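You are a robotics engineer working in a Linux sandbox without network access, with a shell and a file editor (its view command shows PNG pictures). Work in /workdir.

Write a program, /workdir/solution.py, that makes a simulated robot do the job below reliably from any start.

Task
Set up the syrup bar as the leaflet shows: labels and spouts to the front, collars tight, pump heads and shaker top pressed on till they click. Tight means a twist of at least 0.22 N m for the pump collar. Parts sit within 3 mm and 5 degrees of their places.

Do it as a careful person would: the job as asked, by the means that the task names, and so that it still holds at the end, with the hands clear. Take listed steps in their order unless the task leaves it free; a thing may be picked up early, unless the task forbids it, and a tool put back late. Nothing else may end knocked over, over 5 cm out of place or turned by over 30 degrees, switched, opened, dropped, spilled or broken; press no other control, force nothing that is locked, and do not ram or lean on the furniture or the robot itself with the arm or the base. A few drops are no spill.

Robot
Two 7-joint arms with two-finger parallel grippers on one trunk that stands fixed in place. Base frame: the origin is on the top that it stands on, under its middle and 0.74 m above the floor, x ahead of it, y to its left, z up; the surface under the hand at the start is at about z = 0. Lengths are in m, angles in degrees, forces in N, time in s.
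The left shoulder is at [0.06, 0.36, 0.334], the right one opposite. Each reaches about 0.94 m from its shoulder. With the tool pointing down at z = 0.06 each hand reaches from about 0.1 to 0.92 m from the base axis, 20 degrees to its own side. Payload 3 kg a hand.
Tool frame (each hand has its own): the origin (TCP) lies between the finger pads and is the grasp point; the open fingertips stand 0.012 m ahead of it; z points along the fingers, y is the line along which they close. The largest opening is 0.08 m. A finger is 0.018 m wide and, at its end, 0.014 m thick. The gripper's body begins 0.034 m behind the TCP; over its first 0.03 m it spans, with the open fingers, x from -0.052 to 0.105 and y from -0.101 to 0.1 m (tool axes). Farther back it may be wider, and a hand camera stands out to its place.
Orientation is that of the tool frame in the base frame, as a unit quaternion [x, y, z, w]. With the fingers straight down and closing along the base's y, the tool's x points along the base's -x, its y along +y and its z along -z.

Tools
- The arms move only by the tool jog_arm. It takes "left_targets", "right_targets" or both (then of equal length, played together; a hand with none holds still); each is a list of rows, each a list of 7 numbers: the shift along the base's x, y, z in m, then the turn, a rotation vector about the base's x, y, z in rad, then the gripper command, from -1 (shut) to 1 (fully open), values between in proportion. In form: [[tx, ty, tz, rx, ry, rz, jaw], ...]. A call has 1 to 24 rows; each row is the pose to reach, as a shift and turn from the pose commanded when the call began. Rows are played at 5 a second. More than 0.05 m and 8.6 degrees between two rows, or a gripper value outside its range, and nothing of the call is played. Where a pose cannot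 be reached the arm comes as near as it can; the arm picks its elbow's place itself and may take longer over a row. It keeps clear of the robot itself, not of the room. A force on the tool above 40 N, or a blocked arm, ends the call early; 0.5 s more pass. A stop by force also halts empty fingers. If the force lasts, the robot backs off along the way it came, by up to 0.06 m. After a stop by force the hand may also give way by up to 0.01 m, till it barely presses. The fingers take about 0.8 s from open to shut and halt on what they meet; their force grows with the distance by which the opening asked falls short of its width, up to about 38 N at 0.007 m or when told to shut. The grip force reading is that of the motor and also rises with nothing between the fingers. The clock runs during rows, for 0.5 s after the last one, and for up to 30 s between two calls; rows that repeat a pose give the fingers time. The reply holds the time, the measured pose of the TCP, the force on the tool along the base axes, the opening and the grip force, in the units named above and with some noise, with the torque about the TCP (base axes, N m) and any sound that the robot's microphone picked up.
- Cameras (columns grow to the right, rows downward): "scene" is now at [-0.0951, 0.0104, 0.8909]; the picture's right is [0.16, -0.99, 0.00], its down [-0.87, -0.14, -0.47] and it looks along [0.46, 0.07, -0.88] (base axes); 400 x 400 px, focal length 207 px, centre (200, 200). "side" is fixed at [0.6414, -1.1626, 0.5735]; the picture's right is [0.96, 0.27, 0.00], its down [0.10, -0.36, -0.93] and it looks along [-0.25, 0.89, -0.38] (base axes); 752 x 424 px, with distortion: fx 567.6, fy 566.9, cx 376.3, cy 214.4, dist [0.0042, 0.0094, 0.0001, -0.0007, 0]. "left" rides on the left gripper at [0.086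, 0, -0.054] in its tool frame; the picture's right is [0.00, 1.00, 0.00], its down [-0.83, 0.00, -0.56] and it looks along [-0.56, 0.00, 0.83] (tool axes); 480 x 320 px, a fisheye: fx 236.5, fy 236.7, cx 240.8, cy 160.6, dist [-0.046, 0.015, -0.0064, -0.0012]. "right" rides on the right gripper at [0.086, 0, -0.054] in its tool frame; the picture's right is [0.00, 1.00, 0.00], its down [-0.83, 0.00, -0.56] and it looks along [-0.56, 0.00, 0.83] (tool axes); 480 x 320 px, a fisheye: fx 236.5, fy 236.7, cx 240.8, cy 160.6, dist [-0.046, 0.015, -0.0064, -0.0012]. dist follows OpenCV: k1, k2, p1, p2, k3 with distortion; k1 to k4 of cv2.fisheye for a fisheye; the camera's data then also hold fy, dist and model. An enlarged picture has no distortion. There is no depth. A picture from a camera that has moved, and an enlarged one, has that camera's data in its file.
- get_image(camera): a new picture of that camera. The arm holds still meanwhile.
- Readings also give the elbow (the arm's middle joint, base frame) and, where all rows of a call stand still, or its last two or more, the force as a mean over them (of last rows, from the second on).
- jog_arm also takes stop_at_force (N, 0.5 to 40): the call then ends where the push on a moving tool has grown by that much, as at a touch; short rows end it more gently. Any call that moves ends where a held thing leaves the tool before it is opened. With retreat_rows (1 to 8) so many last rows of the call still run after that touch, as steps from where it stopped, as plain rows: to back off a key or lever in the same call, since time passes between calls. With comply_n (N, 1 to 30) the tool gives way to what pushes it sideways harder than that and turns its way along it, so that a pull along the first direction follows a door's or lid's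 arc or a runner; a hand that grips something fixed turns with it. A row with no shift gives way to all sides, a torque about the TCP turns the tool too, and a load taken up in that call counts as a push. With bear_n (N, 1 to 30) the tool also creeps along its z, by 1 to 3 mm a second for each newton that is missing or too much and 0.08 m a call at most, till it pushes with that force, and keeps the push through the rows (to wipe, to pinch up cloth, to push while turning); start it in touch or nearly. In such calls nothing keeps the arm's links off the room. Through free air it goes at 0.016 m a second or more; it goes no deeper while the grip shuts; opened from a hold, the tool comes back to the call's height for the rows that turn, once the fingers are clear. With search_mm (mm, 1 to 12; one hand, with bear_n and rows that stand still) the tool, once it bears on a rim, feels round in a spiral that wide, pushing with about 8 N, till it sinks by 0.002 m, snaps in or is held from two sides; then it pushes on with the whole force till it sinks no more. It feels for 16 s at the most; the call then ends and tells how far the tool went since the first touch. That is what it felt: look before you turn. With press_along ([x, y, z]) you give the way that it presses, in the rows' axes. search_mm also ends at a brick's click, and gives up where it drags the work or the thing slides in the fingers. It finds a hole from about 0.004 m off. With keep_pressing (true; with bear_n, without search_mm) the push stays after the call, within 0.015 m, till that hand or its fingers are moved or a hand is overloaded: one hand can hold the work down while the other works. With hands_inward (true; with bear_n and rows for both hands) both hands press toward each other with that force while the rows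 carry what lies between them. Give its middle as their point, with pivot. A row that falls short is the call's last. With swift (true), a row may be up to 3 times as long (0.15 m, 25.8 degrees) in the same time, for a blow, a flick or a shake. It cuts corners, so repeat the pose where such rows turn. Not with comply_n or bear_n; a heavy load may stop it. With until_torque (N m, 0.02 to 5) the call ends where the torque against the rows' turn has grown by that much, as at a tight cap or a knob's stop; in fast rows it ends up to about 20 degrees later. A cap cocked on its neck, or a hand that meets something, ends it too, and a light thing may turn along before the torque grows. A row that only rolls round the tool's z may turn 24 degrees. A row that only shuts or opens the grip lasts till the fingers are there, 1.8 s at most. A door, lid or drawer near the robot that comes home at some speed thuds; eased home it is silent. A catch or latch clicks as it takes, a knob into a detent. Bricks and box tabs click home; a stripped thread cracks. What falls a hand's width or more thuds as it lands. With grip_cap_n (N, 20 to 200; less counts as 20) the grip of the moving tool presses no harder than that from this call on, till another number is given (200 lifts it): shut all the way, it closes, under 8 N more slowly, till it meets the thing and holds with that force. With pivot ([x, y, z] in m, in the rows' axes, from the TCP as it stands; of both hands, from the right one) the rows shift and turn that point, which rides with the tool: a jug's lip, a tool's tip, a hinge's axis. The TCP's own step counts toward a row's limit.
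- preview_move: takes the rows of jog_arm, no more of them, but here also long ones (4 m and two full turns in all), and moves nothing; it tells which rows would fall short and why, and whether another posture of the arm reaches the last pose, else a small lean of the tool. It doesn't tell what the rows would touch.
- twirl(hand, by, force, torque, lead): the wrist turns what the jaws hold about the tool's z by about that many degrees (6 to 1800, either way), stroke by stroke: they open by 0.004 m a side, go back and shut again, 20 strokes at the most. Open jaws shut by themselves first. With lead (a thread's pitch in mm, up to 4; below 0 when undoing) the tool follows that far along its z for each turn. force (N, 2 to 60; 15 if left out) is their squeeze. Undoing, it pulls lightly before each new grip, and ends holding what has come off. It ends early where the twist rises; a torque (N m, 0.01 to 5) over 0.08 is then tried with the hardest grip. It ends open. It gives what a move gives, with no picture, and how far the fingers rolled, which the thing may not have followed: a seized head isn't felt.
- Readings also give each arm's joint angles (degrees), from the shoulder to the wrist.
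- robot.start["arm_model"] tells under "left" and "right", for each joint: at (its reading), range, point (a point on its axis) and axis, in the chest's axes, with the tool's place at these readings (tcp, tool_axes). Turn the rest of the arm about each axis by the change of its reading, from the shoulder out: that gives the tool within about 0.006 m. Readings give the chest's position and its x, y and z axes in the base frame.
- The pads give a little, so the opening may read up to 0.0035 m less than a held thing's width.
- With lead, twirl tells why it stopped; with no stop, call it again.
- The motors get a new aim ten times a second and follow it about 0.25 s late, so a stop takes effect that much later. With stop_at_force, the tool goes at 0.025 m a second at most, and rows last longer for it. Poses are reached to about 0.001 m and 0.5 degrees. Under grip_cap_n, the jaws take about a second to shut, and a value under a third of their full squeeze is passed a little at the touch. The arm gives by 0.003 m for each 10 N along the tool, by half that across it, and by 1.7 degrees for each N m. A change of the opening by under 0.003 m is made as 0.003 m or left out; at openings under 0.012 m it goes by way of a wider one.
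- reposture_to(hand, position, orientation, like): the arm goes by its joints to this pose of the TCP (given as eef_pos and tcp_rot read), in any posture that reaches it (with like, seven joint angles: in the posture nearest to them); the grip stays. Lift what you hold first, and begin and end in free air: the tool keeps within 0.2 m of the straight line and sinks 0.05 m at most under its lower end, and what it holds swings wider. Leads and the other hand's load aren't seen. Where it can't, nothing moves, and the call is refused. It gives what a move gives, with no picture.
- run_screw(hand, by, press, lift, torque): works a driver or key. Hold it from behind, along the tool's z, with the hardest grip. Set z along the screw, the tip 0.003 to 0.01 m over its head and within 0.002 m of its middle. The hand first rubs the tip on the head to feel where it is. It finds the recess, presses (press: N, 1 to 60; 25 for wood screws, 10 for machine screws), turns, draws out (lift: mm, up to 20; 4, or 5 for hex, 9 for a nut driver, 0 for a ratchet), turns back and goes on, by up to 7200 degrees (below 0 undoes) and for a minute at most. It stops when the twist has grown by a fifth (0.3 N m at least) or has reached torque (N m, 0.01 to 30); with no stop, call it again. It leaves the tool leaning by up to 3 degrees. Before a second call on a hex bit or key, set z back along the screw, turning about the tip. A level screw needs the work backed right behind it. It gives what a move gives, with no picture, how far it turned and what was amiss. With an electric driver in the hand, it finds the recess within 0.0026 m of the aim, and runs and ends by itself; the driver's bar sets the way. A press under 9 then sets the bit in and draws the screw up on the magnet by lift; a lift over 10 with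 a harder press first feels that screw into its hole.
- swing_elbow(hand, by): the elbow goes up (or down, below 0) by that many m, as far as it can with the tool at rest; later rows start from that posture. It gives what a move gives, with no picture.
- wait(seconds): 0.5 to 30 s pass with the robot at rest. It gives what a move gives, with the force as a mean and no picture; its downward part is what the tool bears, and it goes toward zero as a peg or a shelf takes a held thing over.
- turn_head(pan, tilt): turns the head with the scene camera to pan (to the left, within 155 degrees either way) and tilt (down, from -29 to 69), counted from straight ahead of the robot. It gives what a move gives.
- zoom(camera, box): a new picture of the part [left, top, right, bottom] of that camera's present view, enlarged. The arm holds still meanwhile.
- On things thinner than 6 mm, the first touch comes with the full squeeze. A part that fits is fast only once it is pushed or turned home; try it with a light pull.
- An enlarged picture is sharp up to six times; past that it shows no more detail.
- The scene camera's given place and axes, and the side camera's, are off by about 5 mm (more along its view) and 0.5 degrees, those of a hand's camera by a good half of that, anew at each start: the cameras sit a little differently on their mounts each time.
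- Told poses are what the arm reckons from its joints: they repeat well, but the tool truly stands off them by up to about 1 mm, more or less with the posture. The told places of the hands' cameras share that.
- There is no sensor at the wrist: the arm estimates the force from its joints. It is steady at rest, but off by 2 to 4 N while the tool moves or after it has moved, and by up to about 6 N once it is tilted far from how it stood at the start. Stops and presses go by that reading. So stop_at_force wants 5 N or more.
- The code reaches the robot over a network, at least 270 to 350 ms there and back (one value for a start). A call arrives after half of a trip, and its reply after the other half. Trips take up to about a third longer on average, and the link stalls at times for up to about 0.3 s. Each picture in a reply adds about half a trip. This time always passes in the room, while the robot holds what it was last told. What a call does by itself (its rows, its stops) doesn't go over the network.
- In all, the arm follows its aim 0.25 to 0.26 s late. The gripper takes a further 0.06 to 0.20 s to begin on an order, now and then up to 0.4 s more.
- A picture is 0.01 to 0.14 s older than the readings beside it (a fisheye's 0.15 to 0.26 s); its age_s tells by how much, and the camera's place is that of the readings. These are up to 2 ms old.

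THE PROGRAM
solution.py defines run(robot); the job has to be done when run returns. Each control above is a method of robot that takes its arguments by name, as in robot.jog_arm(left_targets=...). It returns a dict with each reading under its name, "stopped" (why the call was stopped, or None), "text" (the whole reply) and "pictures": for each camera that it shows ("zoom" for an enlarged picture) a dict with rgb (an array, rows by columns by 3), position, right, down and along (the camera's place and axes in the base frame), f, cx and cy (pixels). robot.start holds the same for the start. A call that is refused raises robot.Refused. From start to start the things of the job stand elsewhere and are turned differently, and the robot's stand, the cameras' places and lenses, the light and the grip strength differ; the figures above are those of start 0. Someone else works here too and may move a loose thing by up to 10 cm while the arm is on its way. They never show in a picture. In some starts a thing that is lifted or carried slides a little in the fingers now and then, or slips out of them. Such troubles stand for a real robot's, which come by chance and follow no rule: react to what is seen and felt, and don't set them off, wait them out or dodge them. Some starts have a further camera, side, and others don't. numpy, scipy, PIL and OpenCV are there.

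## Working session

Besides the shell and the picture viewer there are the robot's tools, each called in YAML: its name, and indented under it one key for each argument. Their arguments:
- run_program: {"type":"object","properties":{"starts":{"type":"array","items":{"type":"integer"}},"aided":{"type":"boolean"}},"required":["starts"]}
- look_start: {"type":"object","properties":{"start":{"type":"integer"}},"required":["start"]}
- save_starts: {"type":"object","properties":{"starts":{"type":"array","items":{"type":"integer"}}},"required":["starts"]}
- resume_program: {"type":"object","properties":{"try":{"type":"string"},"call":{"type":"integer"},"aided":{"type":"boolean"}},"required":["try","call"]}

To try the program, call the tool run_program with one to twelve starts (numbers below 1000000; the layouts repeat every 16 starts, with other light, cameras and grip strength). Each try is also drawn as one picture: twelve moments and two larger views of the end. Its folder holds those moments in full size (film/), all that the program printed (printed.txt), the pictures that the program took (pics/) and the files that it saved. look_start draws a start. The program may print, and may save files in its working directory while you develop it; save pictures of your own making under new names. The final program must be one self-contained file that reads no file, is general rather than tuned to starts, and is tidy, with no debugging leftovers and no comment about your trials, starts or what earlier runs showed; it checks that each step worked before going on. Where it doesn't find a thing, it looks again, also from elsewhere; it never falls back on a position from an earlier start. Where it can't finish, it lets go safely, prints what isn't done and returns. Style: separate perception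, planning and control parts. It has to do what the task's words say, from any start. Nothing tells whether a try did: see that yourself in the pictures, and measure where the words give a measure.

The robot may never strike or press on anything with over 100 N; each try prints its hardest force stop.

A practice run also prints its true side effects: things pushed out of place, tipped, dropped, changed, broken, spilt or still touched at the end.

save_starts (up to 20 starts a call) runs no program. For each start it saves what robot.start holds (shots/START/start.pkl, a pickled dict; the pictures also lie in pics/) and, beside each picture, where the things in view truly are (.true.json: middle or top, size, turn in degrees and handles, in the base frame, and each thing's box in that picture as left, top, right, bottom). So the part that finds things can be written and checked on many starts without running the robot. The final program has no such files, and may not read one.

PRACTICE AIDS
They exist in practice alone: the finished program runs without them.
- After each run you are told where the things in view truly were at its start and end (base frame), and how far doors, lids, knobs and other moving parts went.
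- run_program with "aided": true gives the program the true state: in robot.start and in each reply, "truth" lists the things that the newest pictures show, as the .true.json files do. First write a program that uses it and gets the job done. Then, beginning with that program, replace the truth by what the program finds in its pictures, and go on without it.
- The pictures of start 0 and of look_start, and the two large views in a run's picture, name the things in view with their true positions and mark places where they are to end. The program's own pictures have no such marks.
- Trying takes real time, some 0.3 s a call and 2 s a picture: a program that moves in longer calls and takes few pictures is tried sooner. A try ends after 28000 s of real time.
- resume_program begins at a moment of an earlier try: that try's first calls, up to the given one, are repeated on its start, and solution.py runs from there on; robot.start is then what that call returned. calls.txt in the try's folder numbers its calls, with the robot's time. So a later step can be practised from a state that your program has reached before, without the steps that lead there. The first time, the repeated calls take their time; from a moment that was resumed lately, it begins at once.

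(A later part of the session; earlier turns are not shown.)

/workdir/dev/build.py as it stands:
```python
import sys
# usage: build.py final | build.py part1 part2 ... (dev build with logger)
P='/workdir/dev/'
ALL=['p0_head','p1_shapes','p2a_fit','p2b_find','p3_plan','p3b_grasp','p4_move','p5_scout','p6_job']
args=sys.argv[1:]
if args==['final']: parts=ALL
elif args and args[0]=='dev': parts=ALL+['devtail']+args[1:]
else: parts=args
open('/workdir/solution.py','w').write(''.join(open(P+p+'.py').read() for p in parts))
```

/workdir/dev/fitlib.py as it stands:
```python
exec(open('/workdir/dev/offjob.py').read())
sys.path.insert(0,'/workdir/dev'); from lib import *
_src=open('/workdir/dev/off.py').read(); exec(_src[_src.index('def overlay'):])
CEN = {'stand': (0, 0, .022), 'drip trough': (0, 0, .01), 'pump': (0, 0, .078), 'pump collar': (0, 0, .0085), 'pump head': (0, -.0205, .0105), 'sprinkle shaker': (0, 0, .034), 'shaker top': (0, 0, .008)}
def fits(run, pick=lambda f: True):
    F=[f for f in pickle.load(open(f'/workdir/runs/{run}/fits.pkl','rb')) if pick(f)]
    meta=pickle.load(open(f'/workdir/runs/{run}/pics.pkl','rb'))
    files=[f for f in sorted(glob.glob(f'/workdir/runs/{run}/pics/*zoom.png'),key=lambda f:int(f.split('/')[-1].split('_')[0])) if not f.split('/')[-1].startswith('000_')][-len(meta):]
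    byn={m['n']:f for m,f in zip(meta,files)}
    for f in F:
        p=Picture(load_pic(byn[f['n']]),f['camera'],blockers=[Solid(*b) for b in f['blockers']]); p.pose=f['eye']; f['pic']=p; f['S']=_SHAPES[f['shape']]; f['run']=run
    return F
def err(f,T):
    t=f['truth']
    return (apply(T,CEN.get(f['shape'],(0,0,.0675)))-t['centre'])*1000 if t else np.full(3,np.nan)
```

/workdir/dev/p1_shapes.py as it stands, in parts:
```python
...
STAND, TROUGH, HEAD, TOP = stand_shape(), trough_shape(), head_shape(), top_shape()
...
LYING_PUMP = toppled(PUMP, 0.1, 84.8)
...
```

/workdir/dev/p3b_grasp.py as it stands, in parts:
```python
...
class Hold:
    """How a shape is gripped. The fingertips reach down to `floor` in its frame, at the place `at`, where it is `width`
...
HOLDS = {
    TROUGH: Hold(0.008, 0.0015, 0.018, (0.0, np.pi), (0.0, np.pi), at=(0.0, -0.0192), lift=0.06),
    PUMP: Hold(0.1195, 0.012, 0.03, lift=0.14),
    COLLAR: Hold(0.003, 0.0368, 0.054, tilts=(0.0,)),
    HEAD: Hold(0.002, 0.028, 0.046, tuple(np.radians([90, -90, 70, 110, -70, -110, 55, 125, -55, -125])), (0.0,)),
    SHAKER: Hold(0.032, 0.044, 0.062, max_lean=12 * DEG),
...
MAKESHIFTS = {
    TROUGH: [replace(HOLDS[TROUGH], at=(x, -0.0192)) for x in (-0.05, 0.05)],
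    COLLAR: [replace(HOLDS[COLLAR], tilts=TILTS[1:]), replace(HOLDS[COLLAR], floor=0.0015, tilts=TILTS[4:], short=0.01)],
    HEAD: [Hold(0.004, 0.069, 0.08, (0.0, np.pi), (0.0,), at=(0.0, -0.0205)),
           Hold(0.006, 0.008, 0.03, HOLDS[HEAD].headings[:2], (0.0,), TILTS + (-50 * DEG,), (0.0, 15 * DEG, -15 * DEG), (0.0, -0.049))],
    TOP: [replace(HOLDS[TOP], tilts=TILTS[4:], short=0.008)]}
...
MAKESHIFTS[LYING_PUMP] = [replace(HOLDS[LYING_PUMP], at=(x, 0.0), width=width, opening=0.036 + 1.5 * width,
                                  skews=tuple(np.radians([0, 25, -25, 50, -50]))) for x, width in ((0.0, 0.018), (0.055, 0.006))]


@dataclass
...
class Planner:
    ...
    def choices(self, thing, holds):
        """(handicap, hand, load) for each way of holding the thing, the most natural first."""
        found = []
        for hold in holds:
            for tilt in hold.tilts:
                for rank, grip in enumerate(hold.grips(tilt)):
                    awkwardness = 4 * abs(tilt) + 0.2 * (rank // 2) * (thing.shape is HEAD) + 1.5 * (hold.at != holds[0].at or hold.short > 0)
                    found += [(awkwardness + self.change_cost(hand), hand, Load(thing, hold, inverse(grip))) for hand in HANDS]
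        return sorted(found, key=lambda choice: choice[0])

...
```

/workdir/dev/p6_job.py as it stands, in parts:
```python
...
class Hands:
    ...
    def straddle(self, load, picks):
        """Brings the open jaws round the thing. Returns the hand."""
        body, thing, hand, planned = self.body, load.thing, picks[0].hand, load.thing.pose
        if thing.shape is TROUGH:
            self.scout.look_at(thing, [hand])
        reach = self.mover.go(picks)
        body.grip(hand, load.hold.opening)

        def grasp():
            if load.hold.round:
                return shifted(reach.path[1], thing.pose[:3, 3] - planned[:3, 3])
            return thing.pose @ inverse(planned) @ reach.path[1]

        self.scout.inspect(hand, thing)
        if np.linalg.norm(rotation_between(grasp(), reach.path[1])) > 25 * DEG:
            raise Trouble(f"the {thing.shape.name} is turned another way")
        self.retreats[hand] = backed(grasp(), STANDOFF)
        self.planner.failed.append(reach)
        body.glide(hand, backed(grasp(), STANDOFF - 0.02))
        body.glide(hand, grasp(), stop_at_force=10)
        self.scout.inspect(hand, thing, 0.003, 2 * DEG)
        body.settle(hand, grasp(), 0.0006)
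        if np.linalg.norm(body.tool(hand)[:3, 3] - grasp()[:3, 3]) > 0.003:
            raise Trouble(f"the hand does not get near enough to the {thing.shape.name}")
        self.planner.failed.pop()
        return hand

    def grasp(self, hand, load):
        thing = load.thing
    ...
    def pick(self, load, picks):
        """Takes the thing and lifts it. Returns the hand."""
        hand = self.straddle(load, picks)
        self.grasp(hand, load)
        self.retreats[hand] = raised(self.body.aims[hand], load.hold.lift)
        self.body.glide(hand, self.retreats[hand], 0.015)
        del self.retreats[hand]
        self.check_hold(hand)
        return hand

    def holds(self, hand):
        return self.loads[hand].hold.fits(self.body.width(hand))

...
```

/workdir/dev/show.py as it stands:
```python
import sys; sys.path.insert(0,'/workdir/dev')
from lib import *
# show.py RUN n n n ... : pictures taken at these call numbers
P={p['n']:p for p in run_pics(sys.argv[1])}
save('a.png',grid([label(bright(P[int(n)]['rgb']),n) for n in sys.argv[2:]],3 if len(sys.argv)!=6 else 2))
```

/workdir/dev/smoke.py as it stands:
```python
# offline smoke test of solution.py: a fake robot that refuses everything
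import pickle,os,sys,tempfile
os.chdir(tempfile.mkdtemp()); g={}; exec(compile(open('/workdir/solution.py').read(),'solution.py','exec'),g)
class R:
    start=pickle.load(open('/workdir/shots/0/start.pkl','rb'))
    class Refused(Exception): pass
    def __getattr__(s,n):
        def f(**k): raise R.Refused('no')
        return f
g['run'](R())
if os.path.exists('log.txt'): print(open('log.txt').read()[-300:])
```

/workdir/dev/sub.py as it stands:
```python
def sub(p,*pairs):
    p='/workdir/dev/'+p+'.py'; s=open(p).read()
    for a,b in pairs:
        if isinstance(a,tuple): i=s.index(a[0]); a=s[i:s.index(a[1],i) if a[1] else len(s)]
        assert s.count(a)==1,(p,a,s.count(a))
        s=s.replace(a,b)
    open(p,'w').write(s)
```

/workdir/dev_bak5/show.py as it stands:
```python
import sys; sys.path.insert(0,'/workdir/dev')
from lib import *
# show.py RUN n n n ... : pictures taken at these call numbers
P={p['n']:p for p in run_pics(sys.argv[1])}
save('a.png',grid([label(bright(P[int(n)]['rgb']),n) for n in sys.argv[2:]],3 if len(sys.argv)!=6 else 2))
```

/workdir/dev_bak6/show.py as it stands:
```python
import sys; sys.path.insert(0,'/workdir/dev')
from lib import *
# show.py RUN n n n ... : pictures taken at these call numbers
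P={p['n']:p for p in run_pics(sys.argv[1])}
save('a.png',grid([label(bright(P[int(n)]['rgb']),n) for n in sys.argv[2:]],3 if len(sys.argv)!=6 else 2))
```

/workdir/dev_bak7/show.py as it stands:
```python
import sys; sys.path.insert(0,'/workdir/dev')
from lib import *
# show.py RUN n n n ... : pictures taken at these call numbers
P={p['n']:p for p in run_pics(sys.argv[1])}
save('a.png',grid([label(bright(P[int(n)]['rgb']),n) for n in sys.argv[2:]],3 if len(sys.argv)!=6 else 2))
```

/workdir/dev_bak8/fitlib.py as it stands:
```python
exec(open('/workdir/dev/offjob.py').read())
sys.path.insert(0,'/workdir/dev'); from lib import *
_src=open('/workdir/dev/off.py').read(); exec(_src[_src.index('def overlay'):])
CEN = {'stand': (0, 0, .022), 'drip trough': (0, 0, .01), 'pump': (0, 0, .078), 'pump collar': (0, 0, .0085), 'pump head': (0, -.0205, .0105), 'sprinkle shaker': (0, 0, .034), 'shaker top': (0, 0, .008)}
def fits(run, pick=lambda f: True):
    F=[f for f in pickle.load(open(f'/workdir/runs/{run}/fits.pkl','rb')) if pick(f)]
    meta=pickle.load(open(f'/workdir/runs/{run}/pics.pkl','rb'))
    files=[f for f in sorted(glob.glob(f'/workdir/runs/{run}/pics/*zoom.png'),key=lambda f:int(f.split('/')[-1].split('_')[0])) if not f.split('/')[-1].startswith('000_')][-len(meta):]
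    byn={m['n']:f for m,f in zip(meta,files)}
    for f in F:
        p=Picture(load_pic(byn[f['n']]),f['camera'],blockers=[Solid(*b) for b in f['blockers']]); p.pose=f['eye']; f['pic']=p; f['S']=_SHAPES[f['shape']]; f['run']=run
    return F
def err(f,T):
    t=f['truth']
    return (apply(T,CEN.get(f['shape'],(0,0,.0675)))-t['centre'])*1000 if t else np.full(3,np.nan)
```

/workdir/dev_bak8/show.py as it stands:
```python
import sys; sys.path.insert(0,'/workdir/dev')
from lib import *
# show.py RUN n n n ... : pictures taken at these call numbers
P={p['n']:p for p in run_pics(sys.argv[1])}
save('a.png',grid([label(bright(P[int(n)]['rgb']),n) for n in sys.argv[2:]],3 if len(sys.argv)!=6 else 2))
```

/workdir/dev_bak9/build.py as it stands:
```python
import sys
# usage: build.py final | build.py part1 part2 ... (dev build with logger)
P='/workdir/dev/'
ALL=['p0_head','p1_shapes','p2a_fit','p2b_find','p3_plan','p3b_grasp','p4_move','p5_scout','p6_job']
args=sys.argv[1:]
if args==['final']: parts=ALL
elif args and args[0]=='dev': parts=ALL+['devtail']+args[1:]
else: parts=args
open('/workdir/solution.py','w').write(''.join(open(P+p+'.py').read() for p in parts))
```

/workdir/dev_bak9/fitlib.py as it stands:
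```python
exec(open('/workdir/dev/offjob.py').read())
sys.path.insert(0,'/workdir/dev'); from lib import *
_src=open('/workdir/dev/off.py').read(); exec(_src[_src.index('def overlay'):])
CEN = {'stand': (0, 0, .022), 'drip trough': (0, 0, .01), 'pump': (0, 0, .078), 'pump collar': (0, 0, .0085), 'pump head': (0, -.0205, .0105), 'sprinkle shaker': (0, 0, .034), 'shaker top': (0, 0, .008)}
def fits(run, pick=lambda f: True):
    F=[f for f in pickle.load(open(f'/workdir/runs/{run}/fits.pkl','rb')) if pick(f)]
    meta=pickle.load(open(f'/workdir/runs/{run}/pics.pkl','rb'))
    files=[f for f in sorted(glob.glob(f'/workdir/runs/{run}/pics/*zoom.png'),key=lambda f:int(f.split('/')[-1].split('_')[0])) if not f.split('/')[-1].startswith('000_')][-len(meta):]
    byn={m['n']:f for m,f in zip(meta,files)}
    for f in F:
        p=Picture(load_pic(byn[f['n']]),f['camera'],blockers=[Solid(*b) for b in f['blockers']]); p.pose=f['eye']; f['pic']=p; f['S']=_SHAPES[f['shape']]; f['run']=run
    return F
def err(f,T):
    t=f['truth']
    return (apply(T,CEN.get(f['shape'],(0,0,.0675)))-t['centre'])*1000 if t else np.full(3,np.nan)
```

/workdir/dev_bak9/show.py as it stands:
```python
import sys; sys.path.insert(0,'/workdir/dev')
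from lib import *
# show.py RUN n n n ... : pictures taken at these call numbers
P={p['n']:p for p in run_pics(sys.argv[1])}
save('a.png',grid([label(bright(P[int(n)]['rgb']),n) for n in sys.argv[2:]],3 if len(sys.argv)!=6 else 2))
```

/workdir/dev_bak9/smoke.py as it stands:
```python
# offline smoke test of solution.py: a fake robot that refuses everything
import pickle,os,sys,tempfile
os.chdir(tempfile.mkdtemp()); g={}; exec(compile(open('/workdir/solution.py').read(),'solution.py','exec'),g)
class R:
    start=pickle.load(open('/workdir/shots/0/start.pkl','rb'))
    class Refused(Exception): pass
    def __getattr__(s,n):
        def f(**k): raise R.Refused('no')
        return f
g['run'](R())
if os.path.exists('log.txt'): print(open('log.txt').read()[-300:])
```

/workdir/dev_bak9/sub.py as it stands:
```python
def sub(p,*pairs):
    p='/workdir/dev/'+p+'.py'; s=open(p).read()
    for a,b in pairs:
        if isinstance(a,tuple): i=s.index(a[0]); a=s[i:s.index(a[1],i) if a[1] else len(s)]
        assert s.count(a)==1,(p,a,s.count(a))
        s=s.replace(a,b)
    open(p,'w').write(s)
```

```bash
cd /workdir; export OMP_NUM_THREADS=1 OPENBLAS_NUM_THREADS=1
python3 - <<'E'
exec(open('/workdir/dev/sub.py').read())
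sub('p3b_grasp',
('''                                  skews=tuple(np.radians([0, 25, -25, 50, -50]))) for x, width in ((0.0, 0.018), (0.055, 0.006))]
''','''                                  skews=tuple(np.radians([0, 25, -25, 50, -50]))) for x, width in ((0.0, 0.018), (0.055, 0.006))]
MAKESHIFTS[LYING_PUMP].append(Hold(0.0228, 0.0015, 0.016, HOLDS[HEAD].headings[:2], (0.0,), at=(-0.0157, 0.0), lift=0.14, max_lean=np.pi))
'''),
('''                    awkwardness = 4 * abs(tilt) + 0.2 * (rank // 2) * (thing.shape is HEAD) + 1.5 * (hold.at != holds[0].at or hold.short > 0)
''','''                    awkwardness = (4 * (abs(tilt) + max(hold.skews)) + 0.2 * (rank // 2) * (thing.shape is HEAD)
                                   + 1.5 * (hold.at != holds[0].at or hold.short > 0))
'''))
sub('p6_job',
('''        """Brings the open jaws round the thing. Returns the hand."""''','''        """Brings the open jaws round the thing. Returns the hand. The reach counts as failed till a grasp follows."""'''),
('''        self.planner.failed.pop()
        return hand

    def grasp''','''        return hand

    def grasp'''),
('''        self.grasp(hand, load)
        self.retreats''','''        self.grasp(hand, load)
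        self.planner.failed.pop()
        self.retreats'''))
E
python3 dev/build.py dev x13; python3 dev/smoke.py | tail -2
```

```text
REAL 0 cpu 1
```

run_program:
  starts: [105,108,109,111]
  aided: true

```text
start 105: the program ran to its end; ended at 2205 s after 758 calls; force stops 0; side effects: none; picture: runs/035_start105/film.png
truly, at the start (base frame, m): syrup stand middle [0.422, -0.047, 0.022], turned -95.0 degrees; drip trough middle [0.189, 0.004, 0.01], turned -136.0 degrees; cake batter syrup flask middle [0.187, 0.348, 0.068], turned -8.0 degrees; pump middle [0.48, -0.364, 0.084], turned -116.0 degrees; chocolate syrup flask middle [0.507, 0.201, 0.068], turned 85.0 degrees; pump middle [0.458, -0.41, 0.084], turned -116.0 degrees; raspberry syrup flask middle [0.485, 0.35, 0.068], turned 156.0 degrees; pump middle [0.435, -0.457, 0.084], turned -116.0 degrees; mint syrup flask middle [0.395, 0.287, 0.068], turned 138.0 degrees; pump middle [0.413, -0.504, 0.084], turned -116.0 degrees; sprinkle shaker middle [0.379, 0.421, 0.034], turned 52.0 degrees; pump collar middle [0.145, -0.218, 0.009], turned 96.0 degrees; pump head middle [0.333, -0.298, 0.011], turned 4.0 degrees; pump collar middle [0.192, -0.291, 0.009], turned -72.0 degrees; pump head middle [0.336, -0.402, 0.011], turned 2.0 degrees; pump collar middle [0.234, -0.404, 0.009], turned -103.0 degrees
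truly, at the end (base frame, m): syrup stand middle [0.422, -0.047, 0.022], turned -95.0 degrees; drip trough middle [0.391, -0.007, 0.026], turned -94.0 degrees; cake batter syrup flask middle [0.46, 0.103, 0.084], turned -94.0 degrees; pump middle [0.46, 0.103, 0.113], turned -115.0 degrees; chocolate syrup flask middle [0.453, 0.027, 0.084], turned -96.0 degrees; pump middle [0.453, 0.027, 0.113], turned 11.0 degrees; raspberry syrup flask middle [0.447, -0.05, 0.084], turned -95.0 degrees; pump middle [0.447, -0.05, 0.113], turned 111.0 degrees; mint syrup flask middle [0.44, -0.125, 0.084], turned -93.0 degrees; pump middle [0.393, -0.262, 0.022], turned -55.0 degrees; sprinkle shaker middle [0.379, 0.421, 0.034], turned 52.0 degrees; pump collar middle [0.145, -0.218, 0.009], turned 96.0 degrees; pump head middle [0.333, -0.298, 0.011], turned 4.0 degrees; pump collar middle [0.192, -0.291, 0.009], turned -72.0 degrees; pump head middle [0.336, -0.402, 0.011], turned 2.0 degrees; pump collar middle [0.234, -0.404, 0.009], turned -103.0 degrees
['pump', 'pump', 'pump', 'pump', 'FAIL']

start 108: the program ran to its end; ended at 1637 s after 574 calls; force stops 0; side effects: none; picture: runs/035_start108/film.png
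truly, at the start (base frame, m): syrup stand middle [0.39, -0.14, 0.022], turned -90.0 degrees; drip trough middle [0.175, -0.146, 0.01], turned 44.0 degrees; cake batter syrup flask middle [0.547, 0.182, 0.068], turned 68.0 degrees; pump middle [0.505, -0.444, 0.084], turned -95.0 degrees; chocolate syrup flask middle [0.436, 0.274, 0.068], turned -55.0 degrees; pump middle [0.501, -0.496, 0.084], turned -95.0 degrees; raspberry syrup flask middle [0.505, -0.106, 0.068], turned 76.0 degrees; pump middle [0.497, -0.547, 0.084], turned -95.0 degrees; mint syrup flask middle [0.443, 0.139, 0.068], turned 55.0 degrees; pump middle [0.492, -0.599, 0.084], turned -95.0 degrees; sprinkle shaker middle [0.275, 0.286, 0.034], turned -85.0 degrees; pump collar middle [0.274, -0.32, 0.009], turned -93.0 degrees; pump head middle [0.413, -0.393, 0.011], turned 10.0 degrees; pump collar middle [0.27, -0.397, 0.009], turned -84.0 degrees; pump head middle [0.313, -0.476, 0.011], turned -2.0 degrees; pump collar middle [0.185, -0.504, 0.009], turned -89.0 degrees
truly, at the end (base frame, m): syrup stand middle [0.39, -0.14, 0.022], turned -90.0 degrees; drip trough middle [0.355, -0.101, 0.026], turned 90.0 degrees; cake batter syrup flask middle [0.415, 0.012, 0.084], turned -90.0 degrees; pump middle [0.444, 0.215, 0.01], turned 157.0 degrees; chocolate syrup flask middle [0.415, -0.064, 0.084], turned -90.0 degrees; pump middle [0.501, -0.496, 0.084], turned -95.0 degrees; raspberry syrup flask middle [0.415, -0.14, 0.084], turned -91.0 degrees; pump middle [0.497, -0.547, 0.084], turned -95.0 degrees; mint syrup flask middle [0.415, -0.216, 0.084], turned -90.0 degrees; pump middle [0.492, -0.599, 0.084], turned -95.0 degrees; sprinkle shaker middle [0.275, 0.286, 0.034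], turned -85.0 degrees; pump collar middle [0.274, -0.32, 0.009], turned -93.0 degrees; pump head middle [0.413, -0.393, 0.011], turned 10.0 degrees; pump collar middle [0.27, -0.397, 0.009], turned -84.0 degrees; pump head middle [0.313, -0.476, 0.011], turned -2.0 degrees; pump collar middle [0.185, -0.504, 0.009], turned -89.0 degrees
['pump', 'FAIL']

start 109: the program ran to its end; ended at 736 s after 334 calls; force stops 0; side effects: none; picture: runs/035_start109/film.png
truly, at the start (base frame, m): syrup stand middle [0.384, -0.144, 0.022], turned -90.0 degrees; drip trough middle [0.244, -0.102, 0.01], turned 84.0 degrees; cake batter syrup flask middle [0.426, 0.194, 0.068], turned -33.0 degrees; pump middle [0.438, -0.415, 0.084], turned -88.0 degrees; chocolate syrup flask middle [0.052, 0.162, 0.068], turned 31.0 degrees; pump middle [0.44, -0.467, 0.084], turned -88.0 degrees; raspberry syrup flask middle [0.519, 0.207, 0.068], turned -117.0 degrees; pump middle [0.442, -0.519, 0.084], turned -88.0 degrees; mint syrup flask middle [0.502, -0.087, 0.068], turned -129.0 degrees; pump middle [0.444, -0.571, 0.084], turned -88.0 degrees; sprinkle shaker middle [0.406, 0.3, 0.034], turned -60.0 degrees; pump collar middle [0.225, -0.385, 0.009], turned -102.0 degrees; pump head middle [0.346, -0.401, 0.011], turned -26.0 degrees; pump collar middle [0.162, -0.431, 0.009], turned -101.0 degrees; pump head middle [0.334, -0.495, 0.011], turned -4.0 degrees; pump collar middle [0.232, -0.477, 0.009], turned -113.0 degrees
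truly, at the end (base frame, m): syrup stand middle [0.384, -0.144, 0.022], turned -90.0 degrees; drip trough middle [0.351, -0.107, 0.026], turned 90.0 degrees; cake batter syrup flask middle [0.408, 0.007, 0.084], turned -89.0 degrees; pump middle [0.477, -0.253, 0.01], turned -20.0 degrees; chocolate syrup flask middle [0.409, -0.068, 0.084], turned -88.0 degrees; pump middle [0.44, -0.467, 0.084], turned -88.0 degrees; raspberry syrup flask middle [0.409, -0.144, 0.084], turned 180.0 degrees; pump middle [0.442, -0.519, 0.084], turned -88.0 degrees; mint syrup flask middle [0.409, -0.22, 0.084], turned -90.0 degrees; pump middle [0.444, -0.571, 0.084], turned -88.0 degrees; sprinkle shaker middle [0.406, 0.3, 0.034], turned -60.0 degrees; pump collar middle [0.225, -0.385, 0.009], turned -102.0 degrees; pump head middle [0.55, 0.209, 0.011], turned 31.0 degrees; pump collar middle [0.162, -0.431, 0.009], turned -101.0 degrees; pump head middle [0.334, -0.495, 0.011], turned -4.0 degrees; pump collar middle [0.232, -0.477, 0.009], turned -113.0 degrees
['pump', 'FAIL']

start 111: the program ran to its end; ended at 1093 s after 384 calls; force stops 0; side effects: none; picture: runs/035_start111/film.png
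truly, at the start (base frame, m): syrup stand middle [0.407, 0.092, 0.022], turned -82.0 degrees; drip trough middle [0.275, 0.081, 0.01], turned -93.0 degrees; cake batter syrup flask middle [0.62, 0.496, 0.068], turned 163.0 degrees; pump middle [0.528, -0.222, 0.084], turned -87.0 degrees; chocolate syrup flask middle [0.145, 0.198, 0.068], turned 92.0 degrees; pump middle [0.53, -0.274, 0.084], turned -87.0 degrees; raspberry syrup flask middle [0.354, 0.567, 0.068], turned -9.0 degrees; pump middle [0.532, -0.326, 0.084], turned -87.0 degrees; mint syrup flask middle [0.461, 0.391, 0.068], turned 84.0 degrees; pump middle [0.535, -0.378, 0.084], turned -87.0 degrees; sprinkle shaker middle [0.341, 0.388, 0.034], turned -135.0 degrees; pump collar middle [0.245, -0.128, 0.009], turned -78.0 degrees; pump head middle [0.345, -0.184, 0.011], turned 6.0 degrees; pump collar middle [0.247, -0.202, 0.009], turned -101.0 degrees; pump head middle [0.435, -0.285, 0.011], turned -47.0 degrees; pump collar middle [0.185, -0.278, 0.009], turned -93.0 degrees
truly, at the end (base frame, m): syrup stand middle [0.407, 0.092, 0.022], turned -82.0 degrees; drip trough middle [0.369, 0.124, 0.026], turned -82.0 degrees; cake batter syrup flask middle [0.41, 0.246, 0.084], turned -81.0 degrees; pump middle [0.522, -0.044, 0.016], turned 148.0 degrees; chocolate syrup flask middle [0.421, 0.17, 0.084], turned -82.0 degrees; pump middle [0.53, -0.274, 0.084], turned -87.0 degrees; raspberry syrup flask middle [0.432, 0.096, 0.084], turned -81.0 degrees; pump middle [0.532, -0.326, 0.084], turned -87.0 degrees; mint syrup flask middle [0.442, 0.021, 0.084], turned -82.0 degrees; pump middle [0.535, -0.378, 0.084], turned -87.0 degrees; sprinkle shaker middle [0.341, 0.388, 0.034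], turned -135.0 degrees; pump collar middle [0.245, -0.128, 0.009], turned -78.0 degrees; pump head middle [0.345, -0.184, 0.011], turned 6.0 degrees; pump collar middle [0.247, -0.202, 0.009], turned -101.0 degrees; pump head middle [0.435, -0.285, 0.011], turned -47.0 degrees; pump collar middle [0.185, -0.278, 0.009], turned -93.0 degrees
['pump', 'FAIL']
```

```bash
cd /workdir; awk '/== raspberry flask/,/== mint flask/' runs/035_start109/log.txt | cut -c1-150 | grep -vE 'jog_arm' | head -40; grep -E '^   (raspberry|mint|choc|cake)' runs/035_start109/log.txt
```

```text
== raspberry flask
CHECKPOINT 165  cpu 71 real 212
#166 reposture_to  r  t 343.2 p [0.5698, 0.2254, 0.2127] F [-2.5, -0.5, -0.2] T [0.07, -0.2, -0.05] w 0.0498 0.0 q [39.0, 52.6, 17.7, 57.6, -14.6, 71.
#167 zoom {'camera': 'right', 'box': [188, 100, 292, 244]}
   #167 measure raspberry flask 0.71 211 moved [ 0.3 -0.9  0.1] -1.1 ERR [-0.6 -0.8 -0.4] yaw 0.4 tilt 0.1/0
#168 reposture_to  r  t 349.8 p [0.5185, 0.206, 0.198] F [-0.8, -0.2, 0.0] T [0.04, 0.05, -0.02] w 0.0498 0.0 q [45.2, 40.0, 7.7, 80.0, -5.8, 60.1, -9
#170 zoom {'camera': 'right', 'box': [181, 61, 299, 213]}
   #170 measure raspberry flask 0.68 201 moved [0.8 0.4 0.4] -0.6 ERR [ 0.3 -0.4 -0.1] yaw -0.2 tilt 0.1/0
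#173 zoom {'camera': 'right', 'box': [167, 88, 311, 303]}
   #173 measure raspberry flask 0.62 201 moved [ 0.  -0.   0.4] -0.0 ERR [ 0.3 -0.5 -0.1] yaw -0.2 tilt 0.0/0
#176 reposture_to  r  t 362.9 p [0.4094, -0.1454, 0.3327] F [-0.5, 0.9, -2.3] T [-0.03, -0.05, 0.02] w 0.028 34.1 q [27.9, -24.1, 3.4, 143.4, 1.6, 60.
#177 reposture_to  r  t 364.4 p [0.4099, -0.1449, 0.202] F [-1.9, -0.8, -2.8] T [0.11, -0.09, -0.06] w 0.028 34.0 q [27.7, -11.1, 4.0, 152.9, 1.3, 38.
#178 zoom {'camera': 'right', 'box': [165, 5, 335, 306]}
   #178 in hand 0.64 174 [-0.9 -0.9  0.1] [-0.2  0.   3.6] ERR [0.6 0.7 0.4] yaw -3.3 tilt 0.3/0 | before ERR [-0.1 -0.1  0.4] yaw 0.3 tilt 0.1/0
   #178 measure stand 0.76 348 moved [-0.1  0.3  0. ] -0.0 ERR [ 0.  -1.2  0. ] yaw 0.5 tilt 0.0/0
#181 zoom {'camera': 'right', 'box': [166, 5, 352, 306]}
   #181 in hand 0.64 171 [-0.6 -0.8 -0. ] [-0.2 -0.   1. ] ERR [ 0.7  1.5 -0.5] yaw -4.6 tilt 0.4/0 | before ERR [ 0.1  0.9 -0.5] yaw -3.6 tilt 0.3/0
   #181 measure stand 0.73 298 moved [0.3 0.3 0.1] 0.1 ERR [ 0.3 -0.9  0.1] yaw 0.6 tilt 0.0/0
!! raspberry flask: the raspberry flask does not go in
#189 zoom {'camera': 'right', 'box': [165, 5, 343, 306]}
   #189 in hand 0.69 174 [ 1.9  1.  -0.4] [ 0.5  0.1 -8.4] ERR [0.7 3.4 0.8] yaw 1.0 tilt 0.1/3 | before ERR [1.2 5.1 0.5] yaw -7.5 tilt 0.6/3
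   #189 measure stand 0.7 326 moved [-0.5 -0.3  0. ] 0.0 ERR [-0.2 -1.2  0.1] yaw 0.7 tilt 0.0/0
#192 zoom {'camera': 'right', 'box': [161, 5, 338, 306]}
   #192 in hand 0.7 173 [-0.2 -0.4 -0.2] [0.1 0.1 0.7] ERR [0.6 2.6 0.6] yaw 0.4 tilt 0.0/3 | before ERR [0.1 2.6 0.4] yaw 1.1 tilt 0.2/3
   #192 measure stand 0.74 288 moved [0.7 0.4 0. ] -0.2 ERR [ 0.5 -0.8  0. ] yaw 0.4 tilt 0.0/0
!! raspberry flask: the raspberry flask does not go in
#199 reposture_to  r  t 430.4 p [0.4066, -0.1433, 0.3276] F [-2.4, 0.4, -4.7] T [-0.05, -0.24, 0.0] w 0.0277 33.3 q [26.9, -23.7, 4.5, 143.7, 2.8, 60.
#200 reposture_to  r  t 432.4 p [0.2783, 0.1484, 0.3173] F [-2.3, 0.6, -4.5] T [0.02, -0.26, -0.01] w 0.0277 34.3 q [48.1, 1.9, 18.8, 118.5, -0.4, 59.
#201 reposture_to  r  t 433.8 p [0.2789, 0.1482, 0.1878] F [-2.0, -1.7, -3.2] T [0.18, -0.26, -0.03] w 0.0277 33.9 q [48.3, 12.8, 18.5, 126.0, -5.6, 4
#202 zoom {'camera': 'right', 'box': [161, 85, 309, 307]}
   #202 in hand 0.61 180 [-0.4  0.5  0.2] [ 0.1  3.7 -6.5] ERR [1.6 2.8 0.7] yaw 0.4 tilt 3.6/6 | before ERR [1.9 6.  0.7] yaw -6.1 tilt 0.0/6
   #204 TRUTH new place raspberry syrup flask [0.278, 0.146, 0.078] -90.0 2
   #205 TRUTH new place raspberry syrup flask [0.279, 0.146, 0.069] -90.0 2
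#208 reposture_to  r  t 449.4 p [0.2795, 0.1488, 0.198] F [-2.1, -0.7, 0.4] T [0.1, -0.25, -0.15] w 0.0496 0.1 q [49.9, 11.8, 17.0, 125.3, -5.3, 43.6,
#210 zoom {'camera': 'right', 'box': [174, 56, 303, 212]}
   #210 measure raspberry flask 0.68 210 moved [-1.3 -4.3  0.2] 0.5 ERR [ 0.5 -0.2 -0.3] yaw 0.6 tilt 0.1/0
#213 zoom {'camera': 'right', 'box': [161, 82, 313, 305]}
   #213 measure raspberry flask 0.6 209 moved [0.1 0.4 0.3] 0.5 ERR [ 0.6  0.2 -0.2] yaw 1.1 tilt 0.1/0
#216 reposture_to  r  t 461.5 p [0.2791, 0.144, 0.3182] F [-0.8, 0.5, -3.7] T [-0.07, -0.01, 0.01] w 0.028 34.8 q [47.7, 1.2, 19.0, 119.1, -0.6, 59.8,
#217 reposture_to  r  t 464.1 p [0.4098, -0.1439, 0.3319] F [-1.7, 0.2, -4.6] T [-0.07, -0.17, -0.13] w 0.028 34.1 q [28.0, -23.6, 3.6, 143.1, 1.2, 60
   cake batter flask [426.5  193.77   0.  ] 57 {2: 0.01, 3: 0.51} ERR [ 0.5 -0.2 -0.5] yaw 0.1 tilt 0.0/0
   chocolate flask [ 52.06 161.19   0.  ] 31  ERR [ 0.1 -0.8 -0.5] yaw -0.0 tilt 0.0/0
   raspberry flask [518.19 207.02   0.  ] 65 {3: 0.02} ERR [-0.8  0.  -0.5] yaw 1.5 tilt 0.0/0
   mint flask [502.94 -86.91   0.  ] 52 {2: 0.58, 3: 0.01} ERR [ 0.9  0.1 -0.5] yaw 0.7 tilt 0.0/0
```

```bash
cd /workdir; awk '/== raspberry flask/,/== mint flask/' runs/035_start109/log.txt | cut -c1-170 | grep -vE 'jog_arm' | tail -n +41; python3 dev/show.py 035_start109 167 170 178 181 210 $(awk '/== raspberry flask/,/== mint flask/' runs/035_start109/log.txt | grep zoom | tail -1 | sed 's/#\([0-9]*\).*/\1/')
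```

```text
#218 reposture_to  r  t 466.5 p [0.4097, -0.1444, 0.2011] F [-3.7, -0.1, -4.2] T [0.08, -0.26, -0.03] w 0.028 34.1 q [27.5, -10.8, 4.4, 152.7, 0.7, 38.4, -28.9] dq 1 
#219 zoom {'camera': 'right', 'box': [124, 5, 355, 307]}
   #219 in hand 0.64 181 [ 0.1 -1.  -0. ] [-0.1  0.1 -0.5] ERR [ 0.4 -0.1  1.1] yaw 2.0 tilt 0.3/0 | before ERR [-0.3  0.6  1.1] yaw 1.4 tilt 0.2/0
   #219 measure stand 0.65 537 moved [-0.1 -0.3  0. ] -0.1 ERR [ 0.4 -1.1  0. ] yaw 0.4 tilt 0.0/0
#222 zoom {'camera': 'right', 'box': [110, 5, 363, 307]}
   #222 in hand 0.7 181 [-0.4 -0.1 -0.1] [-0.   0.1  0.2] ERR [0.9 0.2 0.9] yaw 1.2 tilt 0.3/0 | before ERR [ 0.6 -0.   0.7] yaw 1.4 tilt 0.3/0
   #222 measure stand 0.65 494 moved [0.2 0.1 0. ] -0.0 ERR [ 0.6 -1.   0. ] yaw 0.3 tilt 0.0/0
#228 zoom {'camera': 'right', 'box': [179, 61, 296, 207]}
   #228 measure raspberry flask 0.47 200 moved [-0.4  0.6  0.1] -0.2 ERR [ 0.8  0.7 -0.4] yaw 1.0 tilt 0.0/0
!! raspberry flask: the raspberry flask does not stand right
#230 zoom {'camera': 'right', 'box': [175, 58, 303, 213]}
   #230 measure raspberry flask 0.49 200 moved [ 0.  -0.   0.1] 0.0 ERR [ 0.8  0.7 -0.4] yaw 1.0 tilt 0.0/0
#233 zoom {'camera': 'right', 'box': [163, 81, 315, 303]}
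   #233 measure raspberry flask 0.51 198 moved [0.2 0.  0.4] 0.2 ERR [ 1.   0.7 -0.1] yaw 1.2 tilt 0.1/0
#240 reposture_to  r  t 500.8 p [0.4094, -0.1445, 0.334] F [-1.9, -0.4, -4.5] T [0.08, -0.18, -0.09] w 0.028 34.1 q [27.0, -24.0, 4.4, 143.2, 2.0, 60.8, -30.4] dq 0 
#241 reposture_to  r  t 504.0 p [0.4102, -0.1452, 0.3322] F [-1.5, -0.4, -3.4] T [0.07, -0.18, -0.07] w 0.028 34.2 q [22.5, -24.0, 8.5, 143.2, 3.9, 60.7, 57.6] dq 1 
#242 reposture_to  r  t 505.5 p [0.4107, -0.1448, 0.2018] F [-2.7, 1.0, -5.0] T [-0.08, -0.26, -0.04] w 0.028 34.4 q [21.6, -11.0, 10.3, 152.7, 3.1, 38.3, 58.5] dq 2 
#243 zoom {'camera': 'right', 'box': [100, 5, 391, 307]}
   #243 in hand 0.7 189 [-0.  -0.2 -0.2] [0.1 0.1 1. ] ERR [ 0.2 -1.2  1. ] yaw 0.5 tilt 0.1/0 | before ERR [ 0.4 -0.9  0.7] yaw 1.5 tilt 0.1/0
   #243 measure stand 0.6 609 moved [-0.7  0.2 -0. ] -0.0 ERR [-0.  -0.8 -0. ] yaw 0.3 tilt 0.0/0
#246 zoom {'camera': 'right', 'box': [89, 5, 405, 307]}
   #246 in hand 0.69 179 [-0.7 -0.1 -0.1] [0.2 0.  0.1] ERR [ 0.7 -1.6  0.9] yaw 0.3 tilt 0.3/0 | before ERR [ 0.3 -1.   0.8] yaw 0.4 tilt 0.1/0
   #246 measure stand 0.6 567 moved [ 0.2 -0.5 -0. ] 0.0 ERR [ 0.1 -1.2 -0. ] yaw 0.3 tilt 0.0/0
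#252 zoom {'camera': 'right', 'box': [180, 61, 297, 207]}
   #252 measure raspberry flask 0.57 200 moved [ 0.  -0.1  0.2] 1.0 ERR [ 0.7 -1.2 -0.3] yaw 1.4 tilt 0.0/0
   done raspberry flask [('raspberry s', [0.409, -0.144, 0.084], 180.0, 0)]
== mint flask
```

View /workdir/v/a.png

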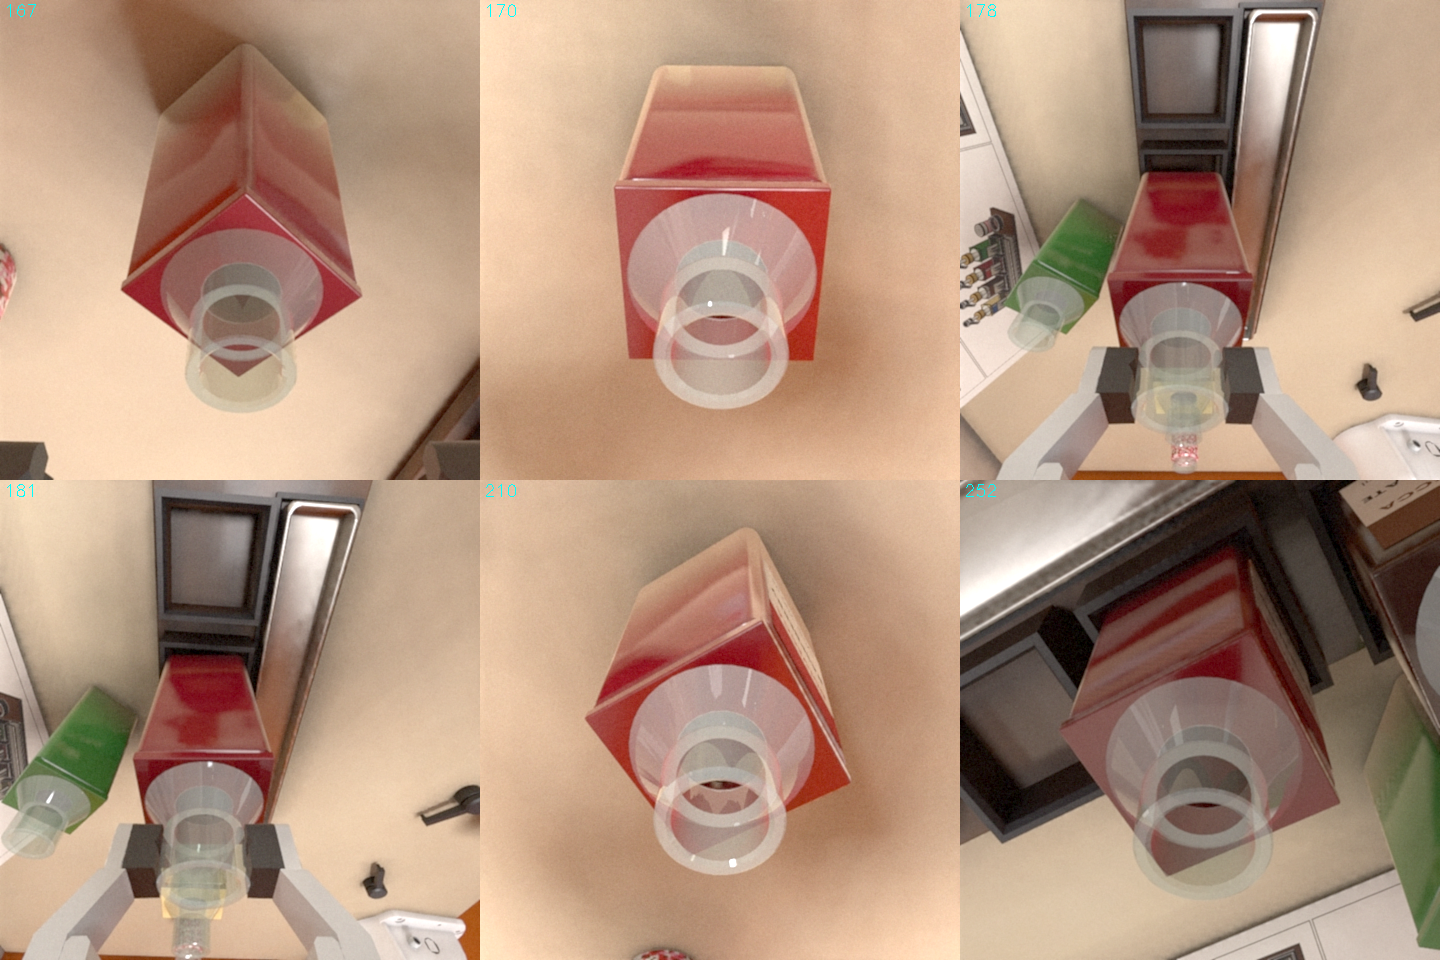

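```bash
cd /workdir; sed -n '/^class Fit/,$p' dev/p2a_fit.py; cat dev/fitlib.py | tail -n +9
```

```text
class Fit:
    """A pose with its evidence: the shape's edge points that are in view, the directions across which they were
    looked for in the picture, and how surely each was found there."""
    pose: np.ndarray
    local: np.ndarray = field(default_factory=lambda: np.zeros((0, 3)))
    across: np.ndarray = field(default_factory=lambda: np.zeros((0, 3)))
    sure: np.ndarray = field(default_factory=lambda: np.zeros(0))

    @property
    def support(self):
        return self.sure.sum() / (len(self.sure) + 4)

    def support_against(self, rival):
        """The support from those edges alone that the rival has elsewhere."""
        gaps = ((apply(rival.pose, self.local) - apply(self.pose, self.local)) * self.across).sum(1)
        weights = np.clip(np.abs(gaps) / 0.001 - 0.3, 0, 1)
        return weights @ self.sure / (weights.sum() + 10)

    def lead_over(self, rival):
        return self.support_against(rival) - rival.support_against(self)


def levers(points, directions, frame):
    """How a distance along each direction grows with a twist of the points in `frame`."""
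    return np.hstack([directions @ frame[:3, :3], np.cross(points - frame[:3, 3], directions) @ frame[:3, :3]])


def refine(shape, T, picture, freedom=RESTING, reach=0.002, axes=None):
    """Draws the shape's edges onto those in the picture. `freedom` is how far the pose is likely to be
    from T, as shifts and turns in the frame `axes`."""
    axes = T if axes is None else axes
    fit, state = Fit(T), np.zeros(6)
    finest = max(0.0004, 1.3 * picture.grain(T[:3, 3]))
    for window in np.r_[np.geomspace(max(reach, finest), finest, 6), finest, finest]:
        outline = Outline(shape, fit.pose, picture)
        if len(outline.points) < 6:
            break
        offsets, sure, directions = outline.match(window)
        J = levers(outline.points, directions, shifted(axes, axes[:3, :3] @ state[:3]))
        weight = sure * min(1, 100 / len(sure)) / (0.6 * window) ** 2
        state = state + np.linalg.solve(np.diag(freedom ** -2.0) + J.T @ (J * weight[:, None]), J.T @ (weight * offsets) - state / freedom ** 2)
        fit = Fit(axes @ twist(state) @ inverse(axes) @ T, outline.local[:, :3], directions, sure)
    return fit


def search(shape, guesses, shifts, picture, step, keep=3):
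    """The poses among all guesses, each moved by all shifts, whose edges lie best on the picture's."""
    edges = picture.tones(0.7 * step / picture.grain(guesses[0][:3, 3])).edges
    scores = np.zeros((len(guesses), len(shifts)))
    for k, T in enumerate(guesses):
        outline = Outline(shape, T, picture)
        every = len(outline.points) // 120 + 1
        points, (nx, ny) = outline.points[::every], outline.across[::every].T
        uv = picture.project(points + shifts[:, None])
        seen = picture.shows(uv)
        agreement = np.einsum("spk,kp->sp", sample(edges, uv), [nx * nx - ny * ny, 2 * nx * ny])
        scores[k] = (agreement * seen).sum(1) / (seen.sum(1) + 10)
    found = []
    for _ in range(keep):
        k, i = np.unravel_index(scores.argmax(), scores.shape)
        found.append(shifted(guesses[k], shifts[i]))
        near = [j for j, T in enumerate(guesses) if np.linalg.norm(rotation_between(T, guesses[k])) < 15 * DEG]
        scores[np.ix_(near, np.linalg.norm(shifts - shifts[i], axis=1) < 2.5 * step)] = -1
    return found


def grid_of(step, *spans):
    """Shifts within an ellipse whose half axes are the given vectors."""
    counts = [max(1, int(round(np.linalg.norm(v) / step))) for v in spans]
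    t = np.stack(np.meshgrid(*[np.linspace(-1, 1, 2 * n + 1) for n in counts]), -1).reshape(-1, len(spans))
    return t[np.linalg.norm(t, axis=1) < 1.1] @ np.array(spans)


def locate(shape, T, picture, radius, swing=0.0, freedom=RESTING):
    """The best fit of an upright shape within `radius` of T (one number, or one each along its x and y), and turned
    by up to `swing` from it."""
    radii = np.broadcast_to(radius, 2)
    step = max(radii.min() / 14, 0.0007, 0.8 * picture.grain(T[:3, 3]))
    swing = min(swing, shape.symmetry / 2)
    count = int(np.ceil(swing * shape.radius / (2 * step)))
    guesses = [T @ upright(0, 0, 0, yaw) for yaw in np.linspace(-swing, swing, 2 * count + 1) * (count > 0)]
    if freedom[2] > 0.002:
        guesses = [shifted(G, depth * picture.pose[:3, 2]) for G in guesses for depth in freedom[2] * np.linspace(-2, 2, 7)]
    starts = search(shape, guesses, grid_of(step, *(T[:3, :2] * radii).T), picture, step)
    return max((refine(shape, start, picture, freedom, 2 * step) for start in starts), key=lambda fit: fit.support)


def in_line_with(T, before):
    """The pose T, shifted along its x to where it was before. A view along the trough does not tell that shift well."""
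    return T @ pose(((inverse(T) @ before)[0, 3], 0, 0))


def locate_trough(T, picture, radius, swing):
    """The long edges outweigh the ends, so these get a search of their own where the view is from the side."""
    fit = locate(TROUGH, T, picture, radius, swing)
    if abs(picture.pose[:3, 0] @ T[:3, 0]) > 0.7:
        return locate(TROUGH, fit.pose, picture, (1.5 * radius, 0.003))
    return replace(fit, pose=in_line_with(fit.pose, T))


def locate_head(T, picture, radius, swing):
    """The round body outweighs the spout, so that gets a search of its own all round."""
    fit = locate(HEAD, T, picture, radius, swing)
    turned = locate(HEAD, fit.pose, picture, 0.0007, np.pi)
    return turned if turned.lead_over(fit) > 0.2 else fit


def locate_in_hand(shape, T, tool, picture, jolted):
    """The fit of a shape that was held at T. It may have rolled between the pads, and where that fits clearly better,
    it is taken to have slid down between them or, if it was `jolted`, to have swung."""
    rolls = {HEAD: 18, **{flask: 9 for flask in FLASKS}}.get(shape, 0)
    rolled = [T @ upright(0, 0, 0, yaw * DEG) for yaw in range(-rolls, rolls + 1, 2)]
    starts = [T] + search(shape, rolled, grid_of(0.0007, 0.0014 * tool[:3, 0], 0.0014 * tool[:3, 1]), picture, 0.0007, 1)
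    firm = max((refine(shape, start, picture, HELD_FIRM, 0.0012, tool) for start in starts), key=lambda fit: fit.support)
    count = int(np.linalg.norm(T[:3, 3] - tool[:3, 3]) / 0.015 + shape.radius / 0.02) + 1
    pitches = np.linspace(-9, 9, 2 * count + 1) * DEG if jolted else [0.0]
    guesses = [tool @ pose(rotation=turn("y", pitch)) @ inverse(tool) @ G for pitch in pitches for G in [firm.pose] + rolled[::2] * (rolls > 0)]
    down = unit(np.cross(np.cross(UP, tool[:3, 1]), tool[:3, 1]))
    shifts = grid_of(0.0008, 0.003 * np.cross(down, tool[:3, 1]), 0.013 * down) + 0.007 * down
    starts = [firm.pose] + search(shape, guesses, shifts, picture, 0.0008, 5)
    fits = [refine(shape, start, picture, SWUNG if jolted else SLID, 0.0015, tool) for start in starts]
    slid = max(fits, key=lambda fit: fit.support)
    fit = slid if slid.lead_over(firm) > 0.2 and slid.support > firm.support + 0.04 else firm
    return replace(fit, pose=in_line_with(fit.pose, T)) if shape is TROUGH else fit


def calibrate(shape, pictures, seen_at, known=None):
    """Fits a resting shape's pose, unless it is `known`, together with the error of the camera's mount, starting
    from where each picture by itself shows it. Returns the pose and the mount."""
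    spread = np.r_[RESTING if known is None else [0.0003] * 6, [0.003] * 3, [0.006] * 3]
    state = np.zeros(12)
    T = upright(*seen_at[0][:2, 3], 0, yaw_of(seen_at[0])) if known is None else known
    in_camera = [inverse(picture.pose) @ seen for picture, seen in zip(pictures, seen_at)]
    for round_, window in enumerate((0.001, 0.001, 0.001, 0.001, 0.001, 0.0008, 0.0008)):
        normal, pull = np.diag(spread ** -2.0), -state / spread ** 2
        for picture, seen in zip(pictures, in_camera):
            picture.pose = picture.told @ twist(state[6:])
            joint = T @ twist(state[:6])
            outline = Outline(shape, picture.pose @ seen if round_ < 4 else joint, picture)
            offsets, sure, directions = outline.match(window)
            offsets = offsets + ((outline.points - apply(joint, outline.local[:, :3])) * directions).sum(1)
            J = np.hstack([levers(outline.points, directions, joint), -levers(outline.points, directions, picture.pose)])
            weight = sure * min(1, 30 / len(sure)) / 0.0007 ** 2 / (1 + (round_ > 1) * (offsets / 0.001) ** 2)
            normal, pull = normal + J.T @ (J * weight[:, None]), pull + J.T @ (weight * offsets)
        state = state + np.linalg.solve(normal, pull)
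    return T @ twist(state[:6]), twist(state[6:])
    byn={m['n']:f for m,f in zip(meta,files)}
    for f in F:
        p=Picture(load_pic(byn[f['n']]),f['camera'],blockers=[Solid(*b) for b in f['blockers']]); p.pose=f['eye']; f['pic']=p; f['S']=_SHAPES[f['shape']]; f['run']=run
    return F
def err(f,T):
    t=f['truth']
    return (apply(T,CEN.get(f['shape'],(0,0,.0675)))-t['centre'])*1000 if t else np.full(3,np.nan)
```

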